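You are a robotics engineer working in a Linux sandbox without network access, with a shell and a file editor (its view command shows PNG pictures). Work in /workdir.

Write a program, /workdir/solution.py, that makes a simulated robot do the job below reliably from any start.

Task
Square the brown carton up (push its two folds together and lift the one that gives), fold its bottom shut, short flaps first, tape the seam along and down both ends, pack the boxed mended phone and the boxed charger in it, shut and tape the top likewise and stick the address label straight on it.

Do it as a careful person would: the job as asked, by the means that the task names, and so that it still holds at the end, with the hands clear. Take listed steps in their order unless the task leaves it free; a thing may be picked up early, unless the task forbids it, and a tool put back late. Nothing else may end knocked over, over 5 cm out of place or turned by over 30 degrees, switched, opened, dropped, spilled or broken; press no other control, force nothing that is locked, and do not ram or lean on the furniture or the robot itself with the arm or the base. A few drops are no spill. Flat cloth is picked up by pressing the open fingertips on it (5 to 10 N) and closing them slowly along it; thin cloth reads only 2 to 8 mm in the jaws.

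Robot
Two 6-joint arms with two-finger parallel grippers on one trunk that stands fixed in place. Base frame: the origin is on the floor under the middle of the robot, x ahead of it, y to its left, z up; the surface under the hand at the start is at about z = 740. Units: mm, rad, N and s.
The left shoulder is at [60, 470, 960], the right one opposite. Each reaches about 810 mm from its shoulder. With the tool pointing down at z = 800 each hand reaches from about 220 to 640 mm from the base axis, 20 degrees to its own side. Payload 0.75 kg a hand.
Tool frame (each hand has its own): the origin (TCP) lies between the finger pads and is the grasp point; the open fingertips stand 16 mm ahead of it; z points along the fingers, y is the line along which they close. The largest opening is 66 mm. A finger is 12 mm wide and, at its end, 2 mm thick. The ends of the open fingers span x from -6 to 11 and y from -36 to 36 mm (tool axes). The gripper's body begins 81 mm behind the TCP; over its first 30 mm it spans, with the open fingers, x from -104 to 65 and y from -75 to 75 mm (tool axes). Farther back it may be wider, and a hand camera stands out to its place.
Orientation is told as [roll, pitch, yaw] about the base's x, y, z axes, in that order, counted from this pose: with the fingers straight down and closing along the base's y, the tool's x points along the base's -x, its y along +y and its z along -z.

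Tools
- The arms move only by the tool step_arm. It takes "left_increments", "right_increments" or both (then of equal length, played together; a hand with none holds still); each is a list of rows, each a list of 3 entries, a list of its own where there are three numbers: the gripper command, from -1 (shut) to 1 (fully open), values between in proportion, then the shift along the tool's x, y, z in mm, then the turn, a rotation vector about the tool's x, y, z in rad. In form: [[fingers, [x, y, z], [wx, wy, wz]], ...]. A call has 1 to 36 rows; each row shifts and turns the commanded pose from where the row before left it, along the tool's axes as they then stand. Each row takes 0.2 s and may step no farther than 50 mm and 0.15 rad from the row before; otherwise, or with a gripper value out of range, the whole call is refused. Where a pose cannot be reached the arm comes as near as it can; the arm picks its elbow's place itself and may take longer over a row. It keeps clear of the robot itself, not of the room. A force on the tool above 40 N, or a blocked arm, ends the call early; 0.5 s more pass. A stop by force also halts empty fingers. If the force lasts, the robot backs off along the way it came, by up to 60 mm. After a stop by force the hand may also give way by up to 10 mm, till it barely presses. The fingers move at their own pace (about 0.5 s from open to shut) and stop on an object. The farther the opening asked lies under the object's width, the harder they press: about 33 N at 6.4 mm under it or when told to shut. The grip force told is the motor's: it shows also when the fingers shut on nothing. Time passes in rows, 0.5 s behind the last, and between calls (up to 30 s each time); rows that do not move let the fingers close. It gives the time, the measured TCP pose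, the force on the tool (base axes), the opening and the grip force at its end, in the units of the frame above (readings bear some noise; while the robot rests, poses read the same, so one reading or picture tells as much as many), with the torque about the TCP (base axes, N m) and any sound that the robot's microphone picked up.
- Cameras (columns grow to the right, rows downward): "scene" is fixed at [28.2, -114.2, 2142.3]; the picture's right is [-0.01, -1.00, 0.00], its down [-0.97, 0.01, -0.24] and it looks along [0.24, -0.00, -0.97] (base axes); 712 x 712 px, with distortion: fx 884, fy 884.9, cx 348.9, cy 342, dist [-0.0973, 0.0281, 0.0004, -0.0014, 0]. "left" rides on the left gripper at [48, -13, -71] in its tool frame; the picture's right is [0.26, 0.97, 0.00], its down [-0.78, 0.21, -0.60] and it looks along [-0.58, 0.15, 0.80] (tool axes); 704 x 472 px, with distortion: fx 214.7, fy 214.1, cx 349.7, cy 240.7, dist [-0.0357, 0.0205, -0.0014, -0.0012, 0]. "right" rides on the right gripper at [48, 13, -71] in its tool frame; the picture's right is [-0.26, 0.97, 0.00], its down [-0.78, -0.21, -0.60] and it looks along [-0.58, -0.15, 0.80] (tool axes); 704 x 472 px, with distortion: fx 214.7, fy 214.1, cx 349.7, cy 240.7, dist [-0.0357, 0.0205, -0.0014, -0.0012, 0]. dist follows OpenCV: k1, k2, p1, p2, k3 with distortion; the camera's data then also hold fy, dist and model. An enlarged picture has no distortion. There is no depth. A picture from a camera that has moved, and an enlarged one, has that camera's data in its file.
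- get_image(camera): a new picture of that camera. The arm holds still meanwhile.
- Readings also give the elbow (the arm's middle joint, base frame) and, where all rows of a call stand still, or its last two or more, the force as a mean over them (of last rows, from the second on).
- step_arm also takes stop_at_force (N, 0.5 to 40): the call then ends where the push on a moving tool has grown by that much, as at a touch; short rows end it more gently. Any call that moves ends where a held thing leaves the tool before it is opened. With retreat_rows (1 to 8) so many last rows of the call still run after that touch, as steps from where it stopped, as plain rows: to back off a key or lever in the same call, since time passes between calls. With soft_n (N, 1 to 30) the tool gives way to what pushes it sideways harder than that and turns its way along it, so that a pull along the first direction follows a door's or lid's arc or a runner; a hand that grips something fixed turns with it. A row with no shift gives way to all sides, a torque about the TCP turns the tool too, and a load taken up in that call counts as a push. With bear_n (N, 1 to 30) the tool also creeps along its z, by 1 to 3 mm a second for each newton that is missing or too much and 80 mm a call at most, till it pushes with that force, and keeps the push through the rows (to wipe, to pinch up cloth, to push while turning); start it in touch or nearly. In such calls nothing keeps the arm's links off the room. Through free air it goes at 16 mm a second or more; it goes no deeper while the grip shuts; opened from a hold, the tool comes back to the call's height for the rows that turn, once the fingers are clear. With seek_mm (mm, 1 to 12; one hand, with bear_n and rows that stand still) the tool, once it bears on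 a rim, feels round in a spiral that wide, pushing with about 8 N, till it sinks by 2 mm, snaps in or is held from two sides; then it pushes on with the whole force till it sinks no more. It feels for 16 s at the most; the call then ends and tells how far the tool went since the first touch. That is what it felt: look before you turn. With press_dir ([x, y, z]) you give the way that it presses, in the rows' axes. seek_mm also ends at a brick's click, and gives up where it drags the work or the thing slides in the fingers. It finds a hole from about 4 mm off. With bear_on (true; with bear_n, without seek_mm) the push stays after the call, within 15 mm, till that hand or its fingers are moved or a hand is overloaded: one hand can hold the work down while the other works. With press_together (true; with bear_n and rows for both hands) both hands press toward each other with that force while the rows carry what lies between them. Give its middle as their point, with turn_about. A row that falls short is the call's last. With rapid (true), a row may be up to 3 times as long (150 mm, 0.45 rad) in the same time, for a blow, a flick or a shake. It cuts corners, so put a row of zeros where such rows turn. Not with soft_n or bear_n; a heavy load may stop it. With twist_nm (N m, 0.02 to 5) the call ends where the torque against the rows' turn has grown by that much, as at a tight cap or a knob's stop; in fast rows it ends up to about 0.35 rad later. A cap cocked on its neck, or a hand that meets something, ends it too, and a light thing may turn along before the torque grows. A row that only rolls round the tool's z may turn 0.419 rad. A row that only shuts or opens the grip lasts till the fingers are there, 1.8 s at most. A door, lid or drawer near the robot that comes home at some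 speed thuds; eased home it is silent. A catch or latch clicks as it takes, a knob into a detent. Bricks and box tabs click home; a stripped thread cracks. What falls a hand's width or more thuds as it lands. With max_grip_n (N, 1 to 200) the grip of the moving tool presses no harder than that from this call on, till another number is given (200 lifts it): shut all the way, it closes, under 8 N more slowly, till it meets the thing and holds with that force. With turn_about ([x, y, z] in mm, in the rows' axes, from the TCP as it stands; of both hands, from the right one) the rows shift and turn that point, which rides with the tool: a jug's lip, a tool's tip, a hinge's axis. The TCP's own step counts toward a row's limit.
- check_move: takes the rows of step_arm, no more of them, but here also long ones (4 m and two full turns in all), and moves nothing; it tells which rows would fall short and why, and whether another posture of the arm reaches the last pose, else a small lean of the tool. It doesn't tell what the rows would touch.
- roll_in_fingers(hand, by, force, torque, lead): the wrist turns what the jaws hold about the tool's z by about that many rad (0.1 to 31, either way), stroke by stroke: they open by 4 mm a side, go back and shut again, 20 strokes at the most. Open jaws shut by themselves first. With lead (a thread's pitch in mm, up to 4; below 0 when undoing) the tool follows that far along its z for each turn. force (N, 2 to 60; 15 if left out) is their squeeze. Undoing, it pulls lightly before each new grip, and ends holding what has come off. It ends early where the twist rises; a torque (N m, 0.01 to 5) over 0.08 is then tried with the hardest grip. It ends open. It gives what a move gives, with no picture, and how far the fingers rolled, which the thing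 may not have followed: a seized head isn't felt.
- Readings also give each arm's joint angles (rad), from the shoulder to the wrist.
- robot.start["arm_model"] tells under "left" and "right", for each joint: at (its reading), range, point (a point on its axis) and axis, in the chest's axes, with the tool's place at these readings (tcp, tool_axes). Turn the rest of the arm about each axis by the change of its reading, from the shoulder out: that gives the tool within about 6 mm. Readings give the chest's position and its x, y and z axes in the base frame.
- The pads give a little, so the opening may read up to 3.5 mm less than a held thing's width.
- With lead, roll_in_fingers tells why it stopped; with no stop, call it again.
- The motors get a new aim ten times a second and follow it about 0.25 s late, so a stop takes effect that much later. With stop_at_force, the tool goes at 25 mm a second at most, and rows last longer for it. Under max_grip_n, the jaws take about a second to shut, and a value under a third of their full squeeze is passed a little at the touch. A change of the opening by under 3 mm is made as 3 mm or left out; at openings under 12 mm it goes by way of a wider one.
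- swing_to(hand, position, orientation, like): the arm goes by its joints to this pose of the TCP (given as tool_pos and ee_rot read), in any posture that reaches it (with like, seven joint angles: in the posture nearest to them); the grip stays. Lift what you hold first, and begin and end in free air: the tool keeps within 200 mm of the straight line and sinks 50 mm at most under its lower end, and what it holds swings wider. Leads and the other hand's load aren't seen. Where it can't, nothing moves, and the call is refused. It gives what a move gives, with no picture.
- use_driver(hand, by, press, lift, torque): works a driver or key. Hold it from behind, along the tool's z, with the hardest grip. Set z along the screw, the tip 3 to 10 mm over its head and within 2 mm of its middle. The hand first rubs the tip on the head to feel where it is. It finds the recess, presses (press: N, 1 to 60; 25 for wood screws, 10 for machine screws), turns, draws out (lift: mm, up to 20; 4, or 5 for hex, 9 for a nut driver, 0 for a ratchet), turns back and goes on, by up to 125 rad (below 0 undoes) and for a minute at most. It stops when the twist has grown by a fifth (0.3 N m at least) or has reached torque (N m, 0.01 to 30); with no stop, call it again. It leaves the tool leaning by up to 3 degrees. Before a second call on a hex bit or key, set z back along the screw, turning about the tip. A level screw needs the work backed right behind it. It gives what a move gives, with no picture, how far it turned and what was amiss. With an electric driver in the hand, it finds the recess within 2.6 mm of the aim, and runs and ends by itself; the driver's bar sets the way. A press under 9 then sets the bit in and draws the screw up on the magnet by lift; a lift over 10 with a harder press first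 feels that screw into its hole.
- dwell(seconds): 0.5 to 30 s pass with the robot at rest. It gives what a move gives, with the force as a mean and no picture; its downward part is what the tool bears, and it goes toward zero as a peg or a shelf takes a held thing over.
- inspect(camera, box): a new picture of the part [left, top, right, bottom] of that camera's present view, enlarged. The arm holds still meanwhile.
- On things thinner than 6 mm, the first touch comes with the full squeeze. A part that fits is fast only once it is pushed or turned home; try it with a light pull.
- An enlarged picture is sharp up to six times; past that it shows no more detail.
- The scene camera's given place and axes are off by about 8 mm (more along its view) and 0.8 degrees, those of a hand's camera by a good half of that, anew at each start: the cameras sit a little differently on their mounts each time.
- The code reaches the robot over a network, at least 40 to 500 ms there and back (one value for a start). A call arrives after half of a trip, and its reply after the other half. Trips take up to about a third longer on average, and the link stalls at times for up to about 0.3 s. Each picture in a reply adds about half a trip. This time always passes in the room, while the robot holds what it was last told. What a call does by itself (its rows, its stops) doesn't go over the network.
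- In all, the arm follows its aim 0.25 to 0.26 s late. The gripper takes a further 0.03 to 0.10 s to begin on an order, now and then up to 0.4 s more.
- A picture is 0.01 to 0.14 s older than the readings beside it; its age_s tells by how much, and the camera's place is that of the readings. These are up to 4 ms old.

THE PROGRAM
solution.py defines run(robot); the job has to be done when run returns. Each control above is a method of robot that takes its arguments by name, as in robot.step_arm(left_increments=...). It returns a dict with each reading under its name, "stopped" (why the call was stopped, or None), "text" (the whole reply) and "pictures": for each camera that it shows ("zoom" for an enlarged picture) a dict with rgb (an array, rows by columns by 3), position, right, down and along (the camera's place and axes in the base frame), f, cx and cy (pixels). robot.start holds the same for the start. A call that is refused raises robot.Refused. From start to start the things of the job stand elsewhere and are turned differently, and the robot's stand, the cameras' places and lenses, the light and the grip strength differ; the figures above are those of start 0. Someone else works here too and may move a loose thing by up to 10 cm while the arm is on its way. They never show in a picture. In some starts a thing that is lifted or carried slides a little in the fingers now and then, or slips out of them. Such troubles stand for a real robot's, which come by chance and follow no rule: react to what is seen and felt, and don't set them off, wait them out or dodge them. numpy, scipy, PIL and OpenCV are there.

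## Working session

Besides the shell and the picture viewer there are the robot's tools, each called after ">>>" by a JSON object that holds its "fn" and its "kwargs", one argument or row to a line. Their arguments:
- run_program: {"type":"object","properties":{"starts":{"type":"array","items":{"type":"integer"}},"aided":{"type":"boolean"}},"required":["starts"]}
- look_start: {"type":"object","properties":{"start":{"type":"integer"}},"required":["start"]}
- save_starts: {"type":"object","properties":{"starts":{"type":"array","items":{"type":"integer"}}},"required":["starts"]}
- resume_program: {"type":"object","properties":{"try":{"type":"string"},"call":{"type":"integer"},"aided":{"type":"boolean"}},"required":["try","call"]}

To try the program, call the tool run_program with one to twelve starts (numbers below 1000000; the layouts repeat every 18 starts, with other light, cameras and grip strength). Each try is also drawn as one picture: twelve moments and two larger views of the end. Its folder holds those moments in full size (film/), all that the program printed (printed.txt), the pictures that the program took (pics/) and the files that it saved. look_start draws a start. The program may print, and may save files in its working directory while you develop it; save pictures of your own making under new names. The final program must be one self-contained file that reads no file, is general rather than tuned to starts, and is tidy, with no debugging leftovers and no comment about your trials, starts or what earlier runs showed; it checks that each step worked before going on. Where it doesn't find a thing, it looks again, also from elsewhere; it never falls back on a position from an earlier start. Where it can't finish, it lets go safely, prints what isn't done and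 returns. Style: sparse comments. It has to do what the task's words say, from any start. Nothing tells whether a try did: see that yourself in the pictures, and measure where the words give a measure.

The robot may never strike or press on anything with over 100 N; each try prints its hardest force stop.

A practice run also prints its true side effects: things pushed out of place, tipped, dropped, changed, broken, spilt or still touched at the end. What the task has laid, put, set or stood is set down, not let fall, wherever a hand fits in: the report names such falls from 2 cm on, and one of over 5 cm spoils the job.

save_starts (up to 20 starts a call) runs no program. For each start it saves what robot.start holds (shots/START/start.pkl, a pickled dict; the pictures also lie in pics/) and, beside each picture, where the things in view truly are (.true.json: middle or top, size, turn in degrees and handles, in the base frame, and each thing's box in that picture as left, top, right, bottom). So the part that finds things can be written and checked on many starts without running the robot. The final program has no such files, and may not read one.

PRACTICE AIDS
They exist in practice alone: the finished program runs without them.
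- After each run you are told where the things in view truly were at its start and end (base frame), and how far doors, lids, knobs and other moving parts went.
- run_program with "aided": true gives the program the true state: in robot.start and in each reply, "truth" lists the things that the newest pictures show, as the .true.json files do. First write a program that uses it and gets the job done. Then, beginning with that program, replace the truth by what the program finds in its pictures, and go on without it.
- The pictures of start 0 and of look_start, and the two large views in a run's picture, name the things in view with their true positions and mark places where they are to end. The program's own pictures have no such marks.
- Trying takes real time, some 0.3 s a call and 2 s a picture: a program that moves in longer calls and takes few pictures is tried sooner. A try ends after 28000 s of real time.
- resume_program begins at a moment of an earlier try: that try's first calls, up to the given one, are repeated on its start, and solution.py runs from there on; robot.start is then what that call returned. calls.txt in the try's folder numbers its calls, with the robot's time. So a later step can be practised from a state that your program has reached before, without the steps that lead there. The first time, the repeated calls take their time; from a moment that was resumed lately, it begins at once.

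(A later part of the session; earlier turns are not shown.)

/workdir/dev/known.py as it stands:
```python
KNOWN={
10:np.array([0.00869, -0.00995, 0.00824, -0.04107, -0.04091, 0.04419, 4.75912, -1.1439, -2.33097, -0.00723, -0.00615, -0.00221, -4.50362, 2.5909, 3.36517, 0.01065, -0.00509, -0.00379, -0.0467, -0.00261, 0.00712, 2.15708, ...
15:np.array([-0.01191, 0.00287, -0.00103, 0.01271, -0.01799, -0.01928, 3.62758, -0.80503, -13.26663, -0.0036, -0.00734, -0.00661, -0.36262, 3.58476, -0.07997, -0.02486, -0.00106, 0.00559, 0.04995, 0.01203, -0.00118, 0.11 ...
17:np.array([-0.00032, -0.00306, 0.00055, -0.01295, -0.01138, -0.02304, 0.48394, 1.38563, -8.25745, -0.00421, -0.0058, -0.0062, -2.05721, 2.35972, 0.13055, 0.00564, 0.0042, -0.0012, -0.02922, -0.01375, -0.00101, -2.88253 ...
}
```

>>> {"fn": "resume_program", "kwargs": {
  "try": "051_start17",
  "call": 241,
  "aided": true
}}

```text
start 17: the program ran to its end; ended at 558 s after 46 calls; force stops 0; side effects: none; picture: runs/052_start17/film.png
truly, at the start (base frame, mm): brown carton middle [435.0, -138.0, 742.0], turned -92.0 degrees; boxed mended phone middle [252.0, 91.0, 765.0], turned -98.0 degrees; brown carton inside top [390.0, -136.0, 818.0], turned -92.0 degrees; boxed charger middle [347.0, 77.0, 755.0], turned 167.0 degrees; address label middle [523.0, 110.0, 815.0], turned -62.0 degrees; brown carton back wall middle [430.0, -288.0, 751.0], turned to 178.0 degrees (shut 90.0, open 0.0); brown carton back bottom flap middle [341.0, -285.0, 751.0], turned to 0.0 degrees (shut 90.0, open 0.0); brown carton back top flap middle [518.0, -291.0, 751.0], turned to 0.0 degrees (shut 90.0, open 0.0); brown carton front bottom flap middle [346.0, -135.0, 742.0], turned to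 0.0 degrees (shut 90.0, open 0.0); brown carton left wall middle [436.0, -103.0, 748.0], turned to 2.0 degrees (shut 90.0, open 0.0); brown carton left bottom flap middle [351.0, -100.0, 748.0], turned to 0.0 degrees (shut 90.0, open 0.0); brown carton front top flap middle [523.0, -141.0, 742.0], turned to 0.0 degrees (shut 90.0, open 0.0); brown carton left top flap middle [521.0, -106.0, 748.0], turned to 0.0 degrees (shut 90.0, open 0.0); label feeder middle [546.0, 122.0, 777.0], turned -62.0 degrees; red tape gun middle [394.0, -521.0, 769.0], turned 10.0 degrees; leaflet middle [716.0, -282.0, 873.0], turned -97.0 degrees
truly, at the end (base frame, mm): brown carton middle [352.0, -166.0, 866.0], turned 1.0 degrees; boxed mended phone middle [273.0, 216.0, 765.0], turned 0.0 degrees; brown carton inside top [351.0, -89.0, 911.0], turned 1.0 degrees; boxed charger middle [401.0, 220.0, 755.0], turned 180.0 degrees; address label middle [355.0, -87.0, 920.0], turned -159.0 degrees; brown carton back bottom flap middle [357.0, -50.0, 917.0], turned to 90.4 degrees (shut 90.0, open 0.0); brown carton left bottom flap middle [280.0, -91.0, 911.0], turned to 93.1 degrees (shut 90.0, open 0.0); brown carton front bottom flap middle [351.0, -128.0, 917.0], turned to 90.3 degrees (shut 90.0, open 0.0); brown carton back wall middle [356.0, -12.0, 866.0], turned to 92.5 degrees (shut 90.0, open 0.0); brown carton right bottom flap middle [428.0, -87.0, 911.0], turned to 93.2 degrees (shut 90.0, open 0.0); brown carton left wall middle [242.0, -90.0, 866.0], turned to 87.5 degrees (shut 90.0, open 0.0); brown carton right wall middle [466.0, -88.0, 866.0], turned to 87.5 degrees (shut 90.0, open 0.0); brown carton back top flap middle [356.0, -13.0, 778.0], turned to 1.2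 degrees (shut 90.0, open 0.0); brown carton left top flap middle [243.0, -90.0, 782.0], turned to 1.2 degrees (shut 90.0, open 0.0); brown carton right top flap middle [466.0, -88.0, 782.0], turned to 0.0 degrees (shut 90.0, open 0.0); brown carton front top flap middle [352.0, -167.0, 778.0], turned to -1.2 degrees (shut 90.0, open 0.0)
truly, parts that move: brown carton back wall turns from 90 (shut) to 0 (open) degrees: 178 at the start, 92.5 to 178 on the way, 92.5 at the end; brown carton back bottom flap turns from 90 (shut) to 0 (open) degrees: 0 at the start, 0 to 90.4 on the way, 90.4 at the end; brown carton back top flap turns from 90 (shut) to 0 (open) degrees: 0 at the start, 0 to 4.4 on the way, 1.2 at the end; brown carton front bottom flap turns from 90 (shut) to 0 (open) degrees: 0 at the start, 0 to 90.4 on the way, 90.3 at the end; brown carton left wall turns from 90 (shut) to 0 (open) degrees: 2 at the start, 2 to 87.5 on the way, 87.5 at the end; brown carton left bottom flap turns from 90 (shut) to 0 (open) degrees: 0 at the start, 0 to 93.2 on the way, 93.1 at the end; brown carton front top flap turns from 90 (shut) to 0 (open) degrees: 0 at the start, -5.4 to 1.8 on the way, -1.2 at the end; brown carton left top flap turns from 90 (shut) to 0 (open) degrees: 0 at the start, 0 to 1.2 on the way, 1.2 at the end
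at e [-0. -0.  0.] F [ 4. -8. -4.] g 33.0 [524.0, 110.0, 815.0] y-62.0 t0 z[814.0, 816.0] in[ -0.  -11.   56.8] 
shut e [ 1. -0.  7.] F [-3.  3.  1.] g 0.2 [524.0, 110.0, 820.0] y-62.0 t0 z[815.0, 825.0] in[-0.7 -8.9 56.1] 
up10 e [-1.  0. -1.] F [ 4. -6. -4.] g 0.1 [519.0, 108.0, 822.0] y-62.0 t4 z[815.0, 828.0] in[ 0.3 -8.5 55.9] 
up30 e [-1.  1. -2.] F [ 5. -8. -4.] g 0.1 [508.0, 103.0, 831.0] y-62.0 t18 z[815.0, 847.0] in[-0.4  1.5 57.6] 
up70 e [-1.  1. -2.] F [ 3. -7. -3.] g 0.1 [485.0, 92.0, 861.0] y-62.0 t30 z[836.0, 887.0] in[-0.5 12.4 55.1] 
up160 e [-1. -1. -2.] F [-1.  1. -3.] g 0.1 [486.0, 90.0, 952.0] y-62.0 t31 z[926.0, 978.0] in[-0.2 11.3 55.8] 
over e [-1.  1. -6.] F [1. 0. 2.] g 0.1 [379.0, -152.0, 958.0] y-160.0 t39 z[925.0, 991.0] in[-3.4 10.1 57. ] 
h45 e [-0.  0.  0.] F [ 1. -2.  1.] g 0.1 [381.0, -157.0, 945.0] y-160.0 t30 z[919.0, 972.0] in[-2.4  3.4 58.4] 
h25 e [-1. -1.  1.] F [ 0. -2.  1.] g 0.1 [382.0, -161.0, 936.0] y-160.0 t18 z[919.0, 953.0] in[-2.9 -7.4 57.5] 
h12 e [-1. -1.  1.] F [ 0. -1.  1.] g 0.1 [382.0, -162.0, 929.0] y-160.0 t5 z[919.0, 939.0] in[ -3.  -13.8  55.6] 
h5 e [-1. -1.  2.] F [ 1. -1.  4.] g 0.1 [383.0, -163.0, 926.0] y-160.0 t0 z[918.0, 934.0] in[ -3.9 -16.4  55.6] 
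pressed e [ 0. -1.  1.] F [0. 0. 5.] g 0.2 [383.0, -162.0, 926.0] y-160.0 t0 z[918.0, 934.0] in[ -2.9 -16.3  54.4] 
open e [ 0. -1.  1.] F [ 1.  0. -4.] g 13.2 [383.0, -161.0, 924.0] y-160.0 t0 z[918.0, 930.0] in[ -2.6 -12.2  55.3] 
back e [ 1. -0. -0.] F [ 3. -5. -2.] g 13.2 [382.0, -160.0, 920.0] y-160.0 t0 z[918.0, 922.0] in[ -2.3 -15.7  90.8] 
away e [ 2.  1. -0.] F [ 3. -5. -3.] g 13.2 [382.0, -160.0, 920.0] y-160.0 t0 z[918.0, 921.0] in[  0.2   8.1 146. ] 
wiped e [ 1.  3. -1.] F [ 3. -4. -1.] g 13.2 [355.0, -87.0, 920.0] y-159.0 t0 z[918.0, 921.0] in[ 0.5 38.  76.8]
```

```bash
cd /workdir && ls dev runs | head -120 && cat b.sh
```

```text
dev:
cal.py
design.py
e1.py
e10.py
e11.py
e12.py
e13.py
e14.py
e15.py
e2.py
e3.py
e4.py
e5.py
e6.py
e7.py
e8.py
e9.py
fake.py
fit1.py
fit2.py
fit3.py
fit4.py
fit5.py
geo.py
h.py
known.py
lay.py
lib0.py
lib1.py
off.py
plan.py
s1.py
s2.py
s3.py
s4.py
s5.py
s6.py
s7.py
s8.py
t_cal.py
t_cal2.py

runs:
002_start3
003_start3
004_start3
004_start9
005_start0
006_start10
006_start8
007_start10
007_start8
008_start10
008_start15
008_start17
009_start17
010_start17
011_start17
012_start17
013_start17
014_start17
015_start17
016_start17
017_start17
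018_start17
019_start17
020_start17
021_start17
022_start17
023_start17
024_start17
025_start17
026_start17
027_start17
028_start17
029_start17
030_start17
031_start17
032_start17
033_start17
034_start17
035_start17
036_start17
037_start17
038_start17
039_start17
040_start17
041_start17
042_start17
043_start17
044_start17
045_start17
046_start17
047_start17
048_start17
049_start17
050_start17
051_start17
052_start17
#!/bin/bash
cd /workdir; R="RESUME=None"
if [ "$1" = -r ]; then
  f=$(find runs/$2* -name "mark_$3.pkl" | head -1)
  R=$(python3 -c "
import base64,pickle,sys
n,c,st=pickle.load(open('$f','rb'));print('RESUME=%r'%base64.b64encode(pickle.dumps(('$4' or n,c,st))));print('call',c,file=sys.stderr)")
  shift 4
fi
(cat dev/lib0.py dev/lib1.py dev/cal.py dev/known.py dev/plan.py "$@"; echo "$R"; cat dev/h.py) > solution.py; python3 -m py_compile solution.py; date
```

```bash
cd /workdir && cat dev/lib0.py dev/lib1.py
```

```text
import numpy as np, json, cv2
from scipy.spatial.transform import Rotation as Rot
R0=np.diag([-1.,1,-1])
np.set_printoptions(precision=1,suppress=True,linewidth=200)
def toR(e): return Rot.from_euler('xyz',e).as_matrix()@R0
def toE(R): return Rot.from_matrix(R@R0).as_euler('xyz')
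def V(*a): return np.array(a,float)
def unit(v): return np.asarray(v,float)/np.linalg.norm(v)
def rot(axis,deg): return Rot.from_rotvec(unit(axis)*np.radians(deg)).as_matrix()
X,Y,Z=np.eye(3)
def rv(R): return Rot.from_matrix(R).as_rotvec()
def Rx(a): c,s=np.cos(a),np.sin(a); return np.array([[1,0,0],[0,c,-s],[0,s,c]])
def Ry(a): c,s=np.cos(a),np.sin(a); return np.array([[c,0,s],[0,1,0],[-s,0,c]])
def Rz(a): c,s=np.cos(a),np.sin(a); return np.array([[c,-s,0],[s,c,0],[0,0,1]])
SH={'left':V(60,470,960),'right':V(60,-470,960)}
SG={'left':V(-1,1,1,-1,1,-1),'right':np.ones(6)}
JI=[0,1,3,4,5,6]
LO=V(-3.054,-1.815,0.035,-3.054,-1.832,-3.054);HI=V(3.054,1.221,3.106,3.054,2.199,3.054)
def fk(h,q,full=False):
    R1=Rz(q[0]);R2=R1@Ry(q[1]);e=SH[h]+R2@V(59.55,0,300);R3=R2@Ry(q[2]);w=e+R3@V(0,0,300)
    R4=R3@Rz(q[3]);R5=R4@Ry(q[4]);R=R5@Rz(q[5]);p=w+R[:,2]*199.8
    if full: return p,R,[SH[h],SH[h],e,w,w,w],[Z,R1[:,1],R1[:,1],R3[:,2],R4[:,1],R[:,2]]
    return p,R
def wrap(a): return (a+np.pi)%(2*np.pi)-np.pi
def ik(h,p,R,near):
    w=p-R[:,2]*199.8-SH[h];q0=np.arctan2(w[1],w[0]);r=np.hypot(w[0],w[1]);d=np.linalg.norm(w)
    a=np.hypot(59.55,300);off=np.arctan2(59.55,300)
    c=np.clip((d*d-a*a-300**2)/(2*a*300),-1,1);b=np.arccos(c)
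    q1=np.arctan2(r,w[2])-np.arctan2(300*np.sin(b),a+300*c)-off;q2=b+off
    M=(Rz(q0)@Ry(q1+q2)).T@R
    q4=np.arccos(np.clip(M[2,2],-1,1));q3=np.arctan2(M[1,2],M[0,2]);q5=np.arctan2(M[2,1],-M[2,0])
    out=[]
    for s in ((q3,q4,q5),(q3+np.pi,-q4,q5+np.pi)):
        q=V(q0,q1,q2,*s);q[[3,5]]=near[[3,5]]+wrap(q[[3,5]]-near[[3,5]]);out.append(q)
    return min(out,key=lambda q:np.abs(q-near).sum())
def jac(h,q):
    p,R,P,A=fk(h,q,True)
    return np.array([np.r_[np.cross(a,p-o),a] for o,a in zip(P,A)]).T
import pickle
TIP=16.0
def aim(z,y):
    z=unit(z);y=unit(y-z*(np.dot(y,z)));return np.c_[np.cross(y,z),y,z]
def gravity(h,q):
    p,R,P,A=fk(h,q,True);e,w=P[2],P[3]
    ms=[(0.8,(SH[h]+e)/2,1),(0.9,(e+w)/2,2),(0.9,w+R[:,2]*90,5)]
    return V(*[sum(m*np.cross(x-P[j],-9.81e-3*Z)@A[j] for m,x,k in ms if k>=j) for j in range(6)])
def band(h,q,weight=0,push=V(0,0,0),point=V(0,0,0)):
    g=gravity(h,q);w=np.r_[-Z*weight-push,np.cross(fk(h,q)[1]@point,-push-Z*weight*.38)]@jac(h,q)/1000
    return (V(.0036,.0154,.005,.006,.007,.005)+g*V(0,.0035,.0028,.012,.0065,0)+w*V(.004,.0075,.005,.009,.01,.01),
            V(-.0034,-.0085,-.0133,-.004,-.005,-.005)+g*V(0,.0015,.003,.011,.006,0)+w*V(.004,.002,.003,.012,.01,.01))
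def slerp(Ra,Rb,t): return Ra@Rot.from_rotvec(rv(Ra.T@Rb)*t).as_matrix()
class Arm:
    weight=0;push=V(0,0,0);point=V(0,0,16)
    def __init__(s,h): s.h=h;s.grip=1.0;s.y=np.zeros(15);s.side=np.full(6,.5)
    def fk(s,q): p,R=fk(s.h,q+s.y[:6]);return p+s.y[12:],R
    def ik(s,p,R,near): return ik(s.h,p-s.y[12:],R,near+s.y[:6])-s.y[:6]
    def margin(s,way,q):
        m=9
        for i,w in enumerate(way):
            q=s.ik(w[0],w[1],q)
            m=min(m,(q-LO).min(),(HI-q).min(),q[2]-.36,abs(q[4])+.1)
        return m
    def posture(s,way):
        """Joint angles at the way's first pose from which all of it stays within the joints' ranges."""
        q=s.ik(way[0][0],way[0][1],s.qd);other=q*V(1,1,1,1,-1,1)+V(0,0,0,np.pi,0,np.pi)
        both=[np.r_[p[:3],wrap(p[3:])] for p in (q,other)]
        return max(both,key=lambda p:min(s.margin(way,p),.25)-.01*np.abs(p-s.qd).sum())
class Failed(Exception): pass
class Rig:
    heard=''
    def enter(s,h,way):
        a=s.arm[h];q=a.posture(way);m=a.margin(way,q)
        if m<.2: print('margin',h,round(m,2),q.round(2).tolist())
        if m<0: raise Failed(f'the {h} arm cannot reach')
        s.swing(h,way[0][0],way[0][1],like=q)
    def __init__(s,robot):
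        s.robot=robot;s.seen={};s.arm={h:Arm(h) for h in SH};s.read(robot.start)
        for a in s.arm.values():
            a.cmd=fk(a.h,a.q-np.mean(band(a.h,a.q),0)*0);a.des=(a.p,a.R);a.qd=a.q.copy()
        s.x=np.zeros(36)
    def setcal(s,x):
        s.x=x
        for h,a in s.arm.items(): a.y=x[AT[h]:][:15];a.des=a.fk(a.qd)
        s.read(s.last)
    def read(s,r):
        if 'left_tool_pos' in r:
            for h,a in s.arm.items():
                a.raw=(V(*r[h+'_tool_pos']),toR(r[h+'_ee_rot']));a.q=ik(h,*a.raw,V(*r[h+'_joint angles'])[JI]*SG[h]);a.p,a.R=a.fk(a.q)
                a.f=V(*r[h+'_contact_force']);a.gap=r[h+'_finger_gap'];a.t=V(*r[h+'_ft_torque'])
            s.clock=r['clock']
        if r.get('heard'): s.heard+=r['heard']+' '
        if 'truth' in r: s.truth={t['name'].replace('brown carton ',''):t for t in r['truth']};s.seen.update(s.truth)
        if 'left_tool_pos' in r: s.last=r
        if 'scene' in r.get('pictures',{}): s.scene=r['pictures']['scene']
        return r
    def swing(s,h,p,R,like=None):
        a=s.arm[h];q=a.ik(V(*p),R,a.qd if like is None else like);pc,Rc=fk(h,q);j=np.zeros(7);j[JI]=q*SG[h]
        r=s.read(s.robot.swing_to(hand=h,position=pc.tolist(),orientation=toE(Rc).tolist(),like=j.tolist()))
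        a.cmd=(pc,Rc);a.side=np.clip(.5+(q-a.qd)/.002,0,1);a.des=(V(*p),R);a.qd=q
        if r['stopped']: print('swing stopped',r['stopped']);a.cmd=a.raw;a.des=(a.p,a.R);a.qd=a.q
        return r
    def play(s,paths,chunk=None,**kw):
        """paths: hand -> list of (p,R,grip), one for each row"""
        n=len(next(iter(paths.values())));cm={};chunk=chunk or (4 if any(s.arm[h].weight>3 for h in paths) else 36)
        for h,path in paths.items():
            a=s.arm[h];q=a.qd;side=a.side;out=[];bad=None
            for p,R,g,*F in path:
                qn=a.ik(p,R,q)
                if np.linalg.norm(a.fk(qn)[0]-p)>1 or (qn<LO).any() or (qn>HI).any() or np.abs(qn-q).max()>.4: bad=(h,p,qn.round(2).tolist())
                neg,pos=band(h,qn,a.weight,F[0] if F else a.push,a.point)
                side=np.clip(side+(qn-q)/0.002,0,1);q=qn
                out.append((*fk(h,q-(neg+(pos-neg)*side)),g,q,side))
            cm[h]=out
            if bad: raise Failed(f'IK {bad}')
        for i in range(0,n,chunk):
            args={}
            for h in paths:
                p0,Ra=s.arm[h].cmd;rows=[];cm[h+'line']=[(p0,Ra)]
                for p,R,g,q,side in cm[h][i:i+chunk]:
                    d=Ra.T@(p-p0);w=rv(Ra.T@R)
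                    d*=min(1,49.9/max(1e-9,np.linalg.norm(d)));w*=min(1,.1499/max(1e-9,np.linalg.norm(w)))
                    rows.append([float(g),d.tolist(),w.tolist()]);p0=p0+Ra@d;Ra=Ra@Rot.from_rotvec(w).as_matrix()
                    cm[h+'line'].append((p0,Ra))
                args[h+'_increments']=rows
            r=s.read(s.robot.step_arm(**args,**kw))
            k=len(rows)-1
            if r['stopped']:
                import re
                m=re.search(r'row (\d+)',r['stopped'])
                if m: k=int(m.group(1))-1
                if 'stop_at_force' not in kw or 'as was asked' not in r['stopped']: print('STOP',r['stopped'])
            for h in paths:
                a=s.arm[h];line=cm[h+'line'];a.cmd=line[k+1]
                a.des=paths[h][i+k][:2];a.grip=paths[h][i+k][2];a.push=(*paths[h][i+k],a.push)[3];a.qd,a.side=cm[h][i+k][3:]
                if r['stopped']:
                    u=line[k+1][0]-line[k][0];t=1+(a.p-a.des[0])@u/max(u@u,1e-6) if u@u>.01 else 1
                    a.cmd=(line[k][0]+u*t,slerp(line[k][1],line[k+1][1],np.clip(t,0,1)))
                    if 'now the measured' in r['stopped']: a.cmd=fk(h,a.q-np.mean(band(h,a.q),0))
                    a.des=(a.p.copy(),a.R.copy());a.qd=a.q.copy()
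            if r['stopped']:
                if 'passed its limit' in r['stopped'] or 'blocked' in r['stopped']: raise Failed(r['stopped'])
                break
        return r
    def line(s,h,way,step=30,turn=.11,n=None):
        a=s.arm[h];p0,Ra=a.des;g=a.grip;out=[];q=a.qd;F0=a.push
        for w in way:
            p=p0 if w[0] is None else V(*w[0]);R=Ra if len(w)<2 or w[1] is None else w[1]
            if len(w)>2: g=w[2]
            F=w[3] if len(w)>3 else V(0,0,0)
            k=n or max(1,int(np.ceil(max(np.linalg.norm(F-F0)/4,np.linalg.norm(p-p0)/step,np.linalg.norm(rv(Ra.T@R))/turn))))
            for more in range(4):
                rows=[(p0+(p-p0)*(i+1)/k,slerp(Ra,R,(i+1)/k),g,F0+(F-F0)*(i+1)/k) for i in range(k)];qs=[q]
                for r in rows: qs.append(a.ik(r[0],r[1],qs[-1]))
                jump=np.abs(np.diff(qs,axis=0)).max()
                if n or jump<.2: break
                k=int(np.ceil(k*min(jump/.17,2)))
            out+=rows;p0,Ra,F0=p,R,F;q=qs[-1]
        return out
    def go(s,h,*way,step=30,turn=.11,**kw): return s.play({h:s.line(h,way,step,turn)},**kw)
    def both(s,L,R,step=30,turn=.11,**kw):
        P={'left':[],'right':[]};keep={h:(a.des,a.grip,a.qd,a.push) for h,a in s.arm.items()}
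        for wl,wr in zip(L,R):
            n=max(len(s.line('left',[wl],step,turn)),len(s.line('right',[wr],step,turn)))
            for h,w in (('left',wl),('right',wr)):
                P[h]+=s.line(h,[w],n=n);s.arm[h].des=P[h][-1][:2];s.arm[h].grip,s.arm[h].push=P[h][-1][2:]
                for r in P[h][-n:]: s.arm[h].qd=s.arm[h].ik(r[0],r[1],s.arm[h].qd)
        for h,a in s.arm.items(): a.des,a.grip,a.qd,a.push=keep[h]
        return s.play(P,**kw)
    def sync(s,h): a=s.arm[h];s.swing(h,*a.des)
    def trim(s,h):
        a=s.arm[h];a.cmd=(a.cmd[0]+a.p-a.des[0],a.R@a.des[1].T@a.cmd[1])
    def touch(s,h,d,force=5,step=4):
        r=s.go(h,(s.arm[h].des[0]+d,),step=step,stop_at_force=force);return bool(r['stopped'])
    def fingers(s,h,g,**kw):
        s.arm[h].grip=g;return s.read(s.robot.step_arm(**{h+'_increments':[[g,[0,0,0],[0,0,0]]]},**kw))
    def pic(s,cam='scene'): return s.read(s.robot.get_image(camera=cam))['pictures'][cam]
    def zoom(s,c,half,cam='scene'):
        P=s.scene;d=V(*c)-P['position'];z=d@P['along']
        u,v=P['cx']+P['f']*(d@P['right'])/z,P['cy']+P['f']*(d@P['down'])/z;k=half*P['f']/z
        H,W=P['rgb'].shape[:2];k=min(k,W/2-1);u=np.clip(u,k,W-k);v=np.clip(v,k,H-k)
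        return s.read(s.robot.inspect(camera=cam,box=[int(u-k),int(v-k),int(u+k),int(v+k)]))['pictures']['zoom']
    def tip(s,h): a=s.arm[h];return a.p+a.R[:,2]*TIP
    def say(s,tag,*hands):
        t=s.truth;o=f'{tag} t={s.clock}'
        for h in hands: a=s.arm[h];o+=f' |{h[0]} {s.tip(h).round().astype(int).tolist()} e{(a.p-a.des[0]).round().astype(int).tolist()} F{a.f.round().astype(int).tolist()} g{a.gap}'
        c=t.get('brown carton')
        if c: o+=f" | box{c['centre']} y{c['yaw']} t{c['tilt']}"
        o+=' | '+' '.join(''.join(w[0] for w in k.split())+'='+str(v['now']) for k,v in sorted(t.items()) if 'now' in v and abs(v['now'])>1.5 and k!='back wall')
        print(o.replace(', ',',').replace('.0,',',').replace('.0]',']').replace('.0 ',' '))
def at(tip,R,*g): return (V(*tip)-R[:,2]*TIP,R,*g)
PARK={'left':V(.55,-.8,2.0,0,1.5,0),'right':V(-.55,-.8,2.0,0,1.5,0)}
VIEWS={'left':[[-.6,.52,.73,-.05,1.94,.54],[-.23,.25,1.87,-1.16,1.13,1.99],[.4,-.04,2.39,-.9,1.2,1.75],[.05,.24,1.79,-.88,1.35,-.54],
  [-.53,.14,2.01,-1.44,.83,-1.12],[-.61,-.03,1.85,-.93,.36,.96],[-1.38,-.25,2.2,1.13,.75,-1.13],[-1.3,-.07,2.11,.88,1.01,-2.26]],
 'right':[[1.59,-.3,2.25,-1.17,1.43,1.36],[1.32,-.03,2.39,-1.59,.45,1.5],[.73,.36,1.11,-.44,1.96,2.03],[.42,.47,1.03,.87,1.6,.73],
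  [.02,.27,1.85,.93,1.29,-1.7],[-.54,.08,2.33,1.12,1.63,.23],[.6,.07,2.16,1.46,.52,.83],[-.37,-.72,2.38,1.05,1.07,.39]]}
def joint_path(h,qa,qb,n): return [h.fk(qa+(qb-qa)*(i+1)/n) for i in range(n)]
def joints(g,goal,grip=None):
    n=2
    while True:
        P={h:[g.arm[h].des]+joint_path(g.arm[h],g.arm[h].qd,V(*q),n) for h,q in goal.items()}
        if all(np.linalg.norm(a[0]-b[0])<38 and np.linalg.norm(rv(a[1].T@b[1]))<.12 for p in P.values() for a,b in zip(p[1:],p[2:])) and all(np.abs(V(*q)-g.arm[h].qd).max()/n<.14 for h,q in goal.items()): break
        n+=1
    return g.play({h:[(p,R,g.arm[h].grip if grip is None else grip) for p,R in P[h][1:]] for h in P})

def frame(g):
    t=g.truth.get('brown carton') or g.seen['brown carton'];c=V(*t['centre']);yaw=np.radians(t['yaw']);u=V(np.cos(yaw),np.sin(yaw),0)
    return V(c[0],c[1],740),u,np.cross(Z,u)
def lean(d,al): return -Z*np.cos(np.radians(al))+d*np.sin(np.radians(al))
def drag(g,goal,gyaw):
    c,u,v=frame(g);u2=rot(Z,gyaw)@X;k=110
    R=aim(-Z,-u);R2=aim(-Z,-u2);goal=V(*goal,740)
    g.swing('right',*at(c+u*k+Z*120,R));g.go('right',at(c+u*k+Z*25,R,1));g.go('right',at(c+u*k+Z*7,R),step=5);g.say('press','right')
    g.go('right',at(goal+u2*k+Z*7,R2),step=12);g.say('dragged','right');g.go('right',at(goal+u2*k+Z*80,R2))
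```

```bash
cd /workdir && cat dev/plan.py dev/cal.py dev/known.py dev/h.py
```

```text
def balls(gap):
    fingers=[(0,s*(gap/2+y),z,r) for s in(-1,1) for y,z,r in((1,10,7),(5,-5,12),(9,-25,19),(13,-50,27))]
    return np.array(fingers+[(0,y,-88,24) for y in(-58,-30,0,30,58)]+[(42,0,-84,30),(-87,0,-116,38),(-45,0,-120,32)]+[(0,0,z,42) for z in(-125,-160,-200)],float)
def body(a,q):
    p,R,P,A=fk(a.h,q+a.y[:6],True);B=balls(33*(a.grip+1) if a.load is None else 50)
    if a.load is not None: B=np.vstack([B,a.load])
    t=np.linspace(0,.86,7)[:,None]
    return np.vstack([B[:,:3]@R.T+p,P[2]+(P[3]-P[2])*t,P[1]+(P[2]-P[1])*t[3:]])+a.y[12:],np.r_[B[:,3],np.full(7,38),np.full(4,45)]
def room(g,h):
    a=g.arm[h];C2,r2=body(*[(b,b.qd) for b in g.arm.values() if b is not a][0]);c,R,half=(np.array(k) for k in zip(*g.boxes.values()))
    def clear(q):
        C,r=body(a,q);d=np.abs(np.einsum('bni,bij->bnj',C-c[:,None],R))-half[:,None]
        things=(np.linalg.norm(np.maximum(d,0),axis=2)+np.minimum(d.max(2),0)-r).min(1)
        return np.r_[things,(np.linalg.norm(C[:,None]-C2,axis=2)-r[:,None]-r2).min()]
    return clear
def route(g,h,goal,margin=30):
    a=g.arm[h];clear=room(g,h);start=a.qd;ends=[(q,np.minimum(clear(q)-3,margin)) for q in(start,goal)];W=V(550,500,400,150,220,110)
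    def free(p,q):
        n=int(np.linalg.norm((q-p)*W)/14)+2
        for t in np.random.permutation(np.linspace(0,1,n)):
            x=p+(q-p)*t;need=np.minimum(margin,np.min([m+.15*np.linalg.norm((x-e)*W) for e,m in ends],0))
            if (clear(x)<need).any(): return False
        return True
    if free(start,goal): return [goal]
    rng=np.random.default_rng(0);best=None
    def lifted(q):
        p,R=a.fk(q);return a.ik(p+rng.normal(0,50,3)+Z*rng.uniform(0,130)-R[:,2]*rng.uniform(0,90),R,q)
    def valid(q): return (q>LO+.05).all() and (q<HI-.05).all() and q[2]>.36 and abs(q[4])>.3
    trees=[[(start,[])],[(goal,[goal])]];found=[]
    for i in range(1500):
        k=i%2;base,way=trees[k][rng.integers(len(trees[k]))]
        q=lifted(base) if rng.random()<.5 else base+((goal,start)[k]-base)*rng.random()+rng.normal(0,130,6)/W
        if not valid(q) or not free(base,q): continue
        way=way+[q] if k==0 else [q]+way;trees[k].append((q,way))
        other,rest=min(trees[1-k],key=lambda n:np.linalg.norm((n[0]-q)*W))
        if free(q,other):
            found.append(way+rest if k==0 else rest+way)
            if len(found)>2: break
        if found and i>200: break
    if not found: raise Failed(f'no free way for the {h} arm')
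    way=min(found,key=lambda w:np.linalg.norm(np.diff([start]+w,axis=0)*W,axis=1).sum());out=[];q=start
    while way:
        k=next(k for k in range(len(way)-1,-1,-1) if k==0 or free(q,way[k]));q=way[k];out.append(q);way=way[k+1:]
    return out
def swing_q(g,h,q): g.swing(h,*g.arm[h].fk(q),like=q)
def travel(g,h,goal):
    a=g.arm[h]
    for q in route(g,h,goal):
        p=a.qd
        if p[4]*q[4]<0:
            t0,t1=np.clip(sorted((V(-.25,.25)-p[4])/(q[4]-p[4])),0,1)
            if t0>0: joints(g,{h:p+(q-p)*t0})
            swing_q(g,h,p+(q-p)*t1)
        joints(g,{h:q})
    swing_q(g,h,goal)
def enter(g,h,way):
    a=g.arm[h];q=a.posture(way);m=a.margin(way,q)
    if m<.1: print('margin',h,round(m,2),q.round(2).tolist())
    if m<0: raise Failed(f'the {h} arm cannot reach')
    travel(g,h,q)
Rig.enter=enter;Arm.load=None
def world(g,carton=None):
    T=g.seen;B={'platform':(V(-200,0,783),np.eye(3),V(377,700,50)),'table':(V(500,0,640),np.eye(3),V(900,1500,100))}
    for k in ('label feeder','red tape gun','boxed mended phone','boxed charger'):
        if k in T: B[k.split()[-1]]=(V(*T[k]['centre']),rot(Z,T[k]['yaw']),V(*T[k]['size'])/2)
    if 'leaflet' in T: t=T['leaflet'];B['leaflet']=(V(*t['centre']),rot(Z,t['yaw'])@rot(X,-36),V(210,4,164))
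    if carton:
        M,u,top=carton;B['carton']=(V(M[0],M[1],740),np.c_[u,np.cross(Z,u),Z],V(116,81,top-740))
    g.boxes=B
from scipy.optimize import least_squares
class Cam:
    def __init__(s,P):
        s.rgb=P['rgb'];s.c=V(*P['position'])
        u,_,vt=np.linalg.svd(np.c_[P['right'],P['down'],P['along']]);s.R=u@vt
        s.K=np.array([[P['f'],0,P['cx']],[0,P.get('fy',P['f']),P['cy']],[0,0,1.]]);s.dist=V(*P.get('dist',[0]*5))
    def project(s,pts):
        d=(np.asarray(pts,float)-s.c)@s.R;z=np.maximum(d[...,2],1e-3)
        x,y=np.clip(d[...,0]/z,-3,3),np.clip(d[...,1]/z,-3,3);k1,k2,p1,p2,k3=s.dist;r=x*x+y*y;k=1+r*(k1+r*(k2+r*k3))
        return np.stack([s.K[0,0]*(x*k+2*p1*x*y+p2*(r+2*x*x))+s.K[0,2],s.K[1,1]*(y*k+p1*(r+2*y*y)+2*p2*x*y)+s.K[1,2]],-1)
    def sheet(s,o,a,b,size):
        i,j=np.meshgrid(np.arange(size[0]),np.arange(size[1]))
        uv=(s.project(o+i[...,None]*a+j[...,None]*b)+PIX).astype(np.float32);H,W=s.rgb.shape[:2]
        ok=(uv[...,0]>0)&(uv[...,1]>0)&(uv[...,0]<W-1)&(uv[...,1]<H-1)
        return cv2.remap(s.rgb,uv[...,0],uv[...,1],cv2.INTER_CUBIC,borderMode=cv2.BORDER_REPLICATE),ok
PIX=-0.5
AT={'left':0,'right':15,'scene':30}
SHEETS=[(V(780,650,785),V(0,-1.1,0),V(-1.1,0,0),(1300,600)),(V(790,150,1060),V(0,-1.1,0),V(-.45,0,-1),(720,340))]
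def features(cam):
    sift=cv2.SIFT_create(1200,contrastThreshold=.02);out=[]
    for o,a,b,size in SHEETS:
        im,ok=cam.sheet(o,a,b,size);im=cv2.cvtColor(im,cv2.COLOR_RGB2GRAY)
        ok=cv2.erode(ok.astype(np.uint8),np.ones((9,9)))
        kp={(round(k.pt[0]),round(k.pt[1])):k for k in sift.detect(im,ok) if k.size<14}
        kp=[cv2.KeyPoint(*k.pt,k.size,0,k.response,k.octave) for k in kp.values()]
        if len(kp)<5: out.append(None);continue
        kp,des=sift.compute(im,kp);xy=np.array([k.pt for k in kp])-.25
        d=(o+xy[:,:1]*a+xy[:,1:]*b-cam.c)@cam.R;des=np.sqrt(des/des.sum(1,keepdims=True))
        out.append((d/np.linalg.norm(d,axis=1,keepdims=True),des))
    return out
def meet(c1,d1,c2,d2):
    n=np.cross(d1,d2);nn=np.maximum((n*n).sum(-1),1e-9);b=c2-c1
    t1=(np.cross(b,d2)*n).sum(-1)/nn;t2=(np.cross(b,d1)*n).sum(-1)/nn
    return (b*n).sum(-1)/np.sqrt(nn),t1,t2,np.sqrt(nn)
def calibrate(views):
    cams=[v[0] for v in views];F=[features(c) for c in cams];M=[]
    for i in range(len(views)):
        for j in range(i):
            if views[i][1]==views[j][1]=='scene': continue
            for A,B in zip(F[i],F[j]):
                if A is None or B is None: continue
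                S=A[1]@B[1].T;b=S.argmax(1);top=np.sqrt(np.maximum(2-2*np.sort(S,1)[:,-2:],0));a=np.arange(len(b))
                ok=(top[:,1]<.8*top[:,0])&(S.argmax(0)[b]==a)&(top[:,1]<.5)
                gap,t1,t2,sn=meet(cams[i].c,A[0]@cams[i].R.T,cams[j].c,B[0][b]@cams[j].R.T)
                z=cams[i].c[2]+t1*(A[0]@cams[i].R.T)[:,2]
                ok&=(abs(gap)<70)&(t1>90)&(t2>90)&(z>600)&(z<1150)&(sn>.15)
                k=np.flatnonzero(ok)
                if len(k)>=4: M+=[(i,j,*A[0][m],*B[0][b[m]]) for m in k[np.argsort(top[k,1])][:60]]
    M=np.array(M);I,J=M[:,0].astype(int),M[:,1].astype(int);f=V(*[min(c.K[0,0],2000) for c in cams])
    def poses(x):
        out=[]
        for cam,h,q in views:
            y=x[AT[h]:]
            out.append(corrected(cam,h,q,y))
        return np.array([o[0] for o in out]),np.array([o[1] for o in out])
    def gaps(x):
        C,R=poses(x)
        gap,t1,t2,_=meet(C[I],np.einsum('nij,nj->ni',R[I],M[:,2:5]),C[J],np.einsum('nij,nj->ni',R[J],M[:,5:8]))
        return gap,np.sqrt((t1/f[I])**2+(t2/f[J])**2+1)
    prior=np.r_[np.tile([.02,.01,.01,.05,.03,.03]+[3,3,7]+[.006]*3+[4,4,1.5],2),[8]*3,[.012]*3];x=np.zeros(36)
    for scale in (12,6,3,1.5,1,.6,.4,.4,.4):
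        gap,sig=gaps(x);w=1/(1+(gap/sig/scale)**2)/sig/max(scale,1)
        Jm=np.array([(gaps(x+np.eye(36)[k]*prior*.01)[0]-gap)*w/.01 for k in range(36)]).T
        H=Jm.T@Jm+np.eye(36)
        x=x-prior*np.linalg.solve(H,Jm.T@(gap*w)+x/prior)
    gap,sig=gaps(x);good=abs(gap/sig)<1
    return x,dict(n=len(M),good=good.sum(),rms=np.median(abs(gap/sig)),per=[int((good&((I==i)|(J==i))).sum()) for i in range(len(views))],cov=np.linalg.inv(H)*np.outer(prior,prior))
def corrected(cam,h,q,y):
    if h=='scene': return cam.c+y[:3],cam.R@Rot.from_rotvec(y[3:6]).as_matrix()
    p0,Ra=fk(h,q);p,R=fk(h,q+y[:6])
    return p+y[12:15]+R@(Ra.T@(cam.c-p0)+y[6:9]),R@Ra.T@cam.R@Rot.from_rotvec(y[9:12]).as_matrix()
KNOWN={
10:np.array([0.00869, -0.00995, 0.00824, -0.04107, -0.04091, 0.04419, 4.75912, -1.1439, -2.33097, -0.00723, -0.00615, -0.00221, -4.50362, 2.5909, 3.36517, 0.01065, -0.00509, -0.00379, -0.0467, -0.00261, 0.00712, 2.15708, -1.03749, -1.30697, -0.00026, -0.00412, -0.0017, -4.31698, 3.35385, -2.91298, -0.71759, 3.22099, -12.86229, -0.00491, -0.00178, 0.00871]),
15:np.array([-0.01191, 0.00287, -0.00103, 0.01271, -0.01799, -0.01928, 3.62758, -0.80503, -13.26663, -0.0036, -0.00734, -0.00661, -0.36262, 3.58476, -0.07997, -0.02486, -0.00106, 0.00559, 0.04995, 0.01203, -0.00118, 0.11084, 0.96317, -6.63443, -0.0033, 0.00284, 0.00176, 0.6862, 2.87365, -0.10709, 0.5057, 10.16635, 5.32093, 0.00917, -0.00774, -0.00432]),
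17:np.array([-0.00032, -0.00306, 0.00055, -0.01295, -0.01138, -0.02304, 0.48394, 1.38563, -8.25745, -0.00421, -0.0058, -0.0062, -2.05721, 2.35972, 0.13055, 0.00564, 0.0042, -0.0012, -0.02922, -0.01375, -0.00101, -2.88253, -0.18394, 6.87898, 0.00106, -0.00472, -0.00346, -5.49802, 3.09492, 0.34005, 2.32092, 1.58146, -13.38594, -0.00052, 0.00619, -0.01414]),
}
class Counted:
    def __init__(s,robot,n): s.r=robot;s.n=n;s.start=robot.start;s.Refused=robot.Refused
    def __getattr__(s,k):
        f=getattr(s.r,k)
        def call(**kw):
            s.n+=1;return f(**kw)
        return call
def run(robot):
    import base64
    todo=list(STEPS)
    if RESUME:
        name,n,st=pickle.loads(base64.b64decode(RESUME));g=Rig.__new__(Rig);g.__dict__.update(st)
        g.arm={h:Arm(h) for h in SH}
        for h in SH: g.arm[h].__dict__.update(st['arm'][h])
        g.robot=Counted(robot,n);todo=todo[[f.__name__ for f in todo].index(name):] if name!='end' else AFTER
        g.pic()
    else: g=Rig(Counted(robot,0))
    def mark(name):
        st={k:v for k,v in g.__dict__.items() if k not in('robot','last','scene')};st['arm']={h:a.__dict__ for h,a in g.arm.items()}
        pickle.dump((name,g.robot.n,st),open(f'mark_{name}.pkl','wb'))
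    try:
        for f in todo: mark(f.__name__);f(g)
    except Failed as e: print('FAILED',e)
    mark('end')
```

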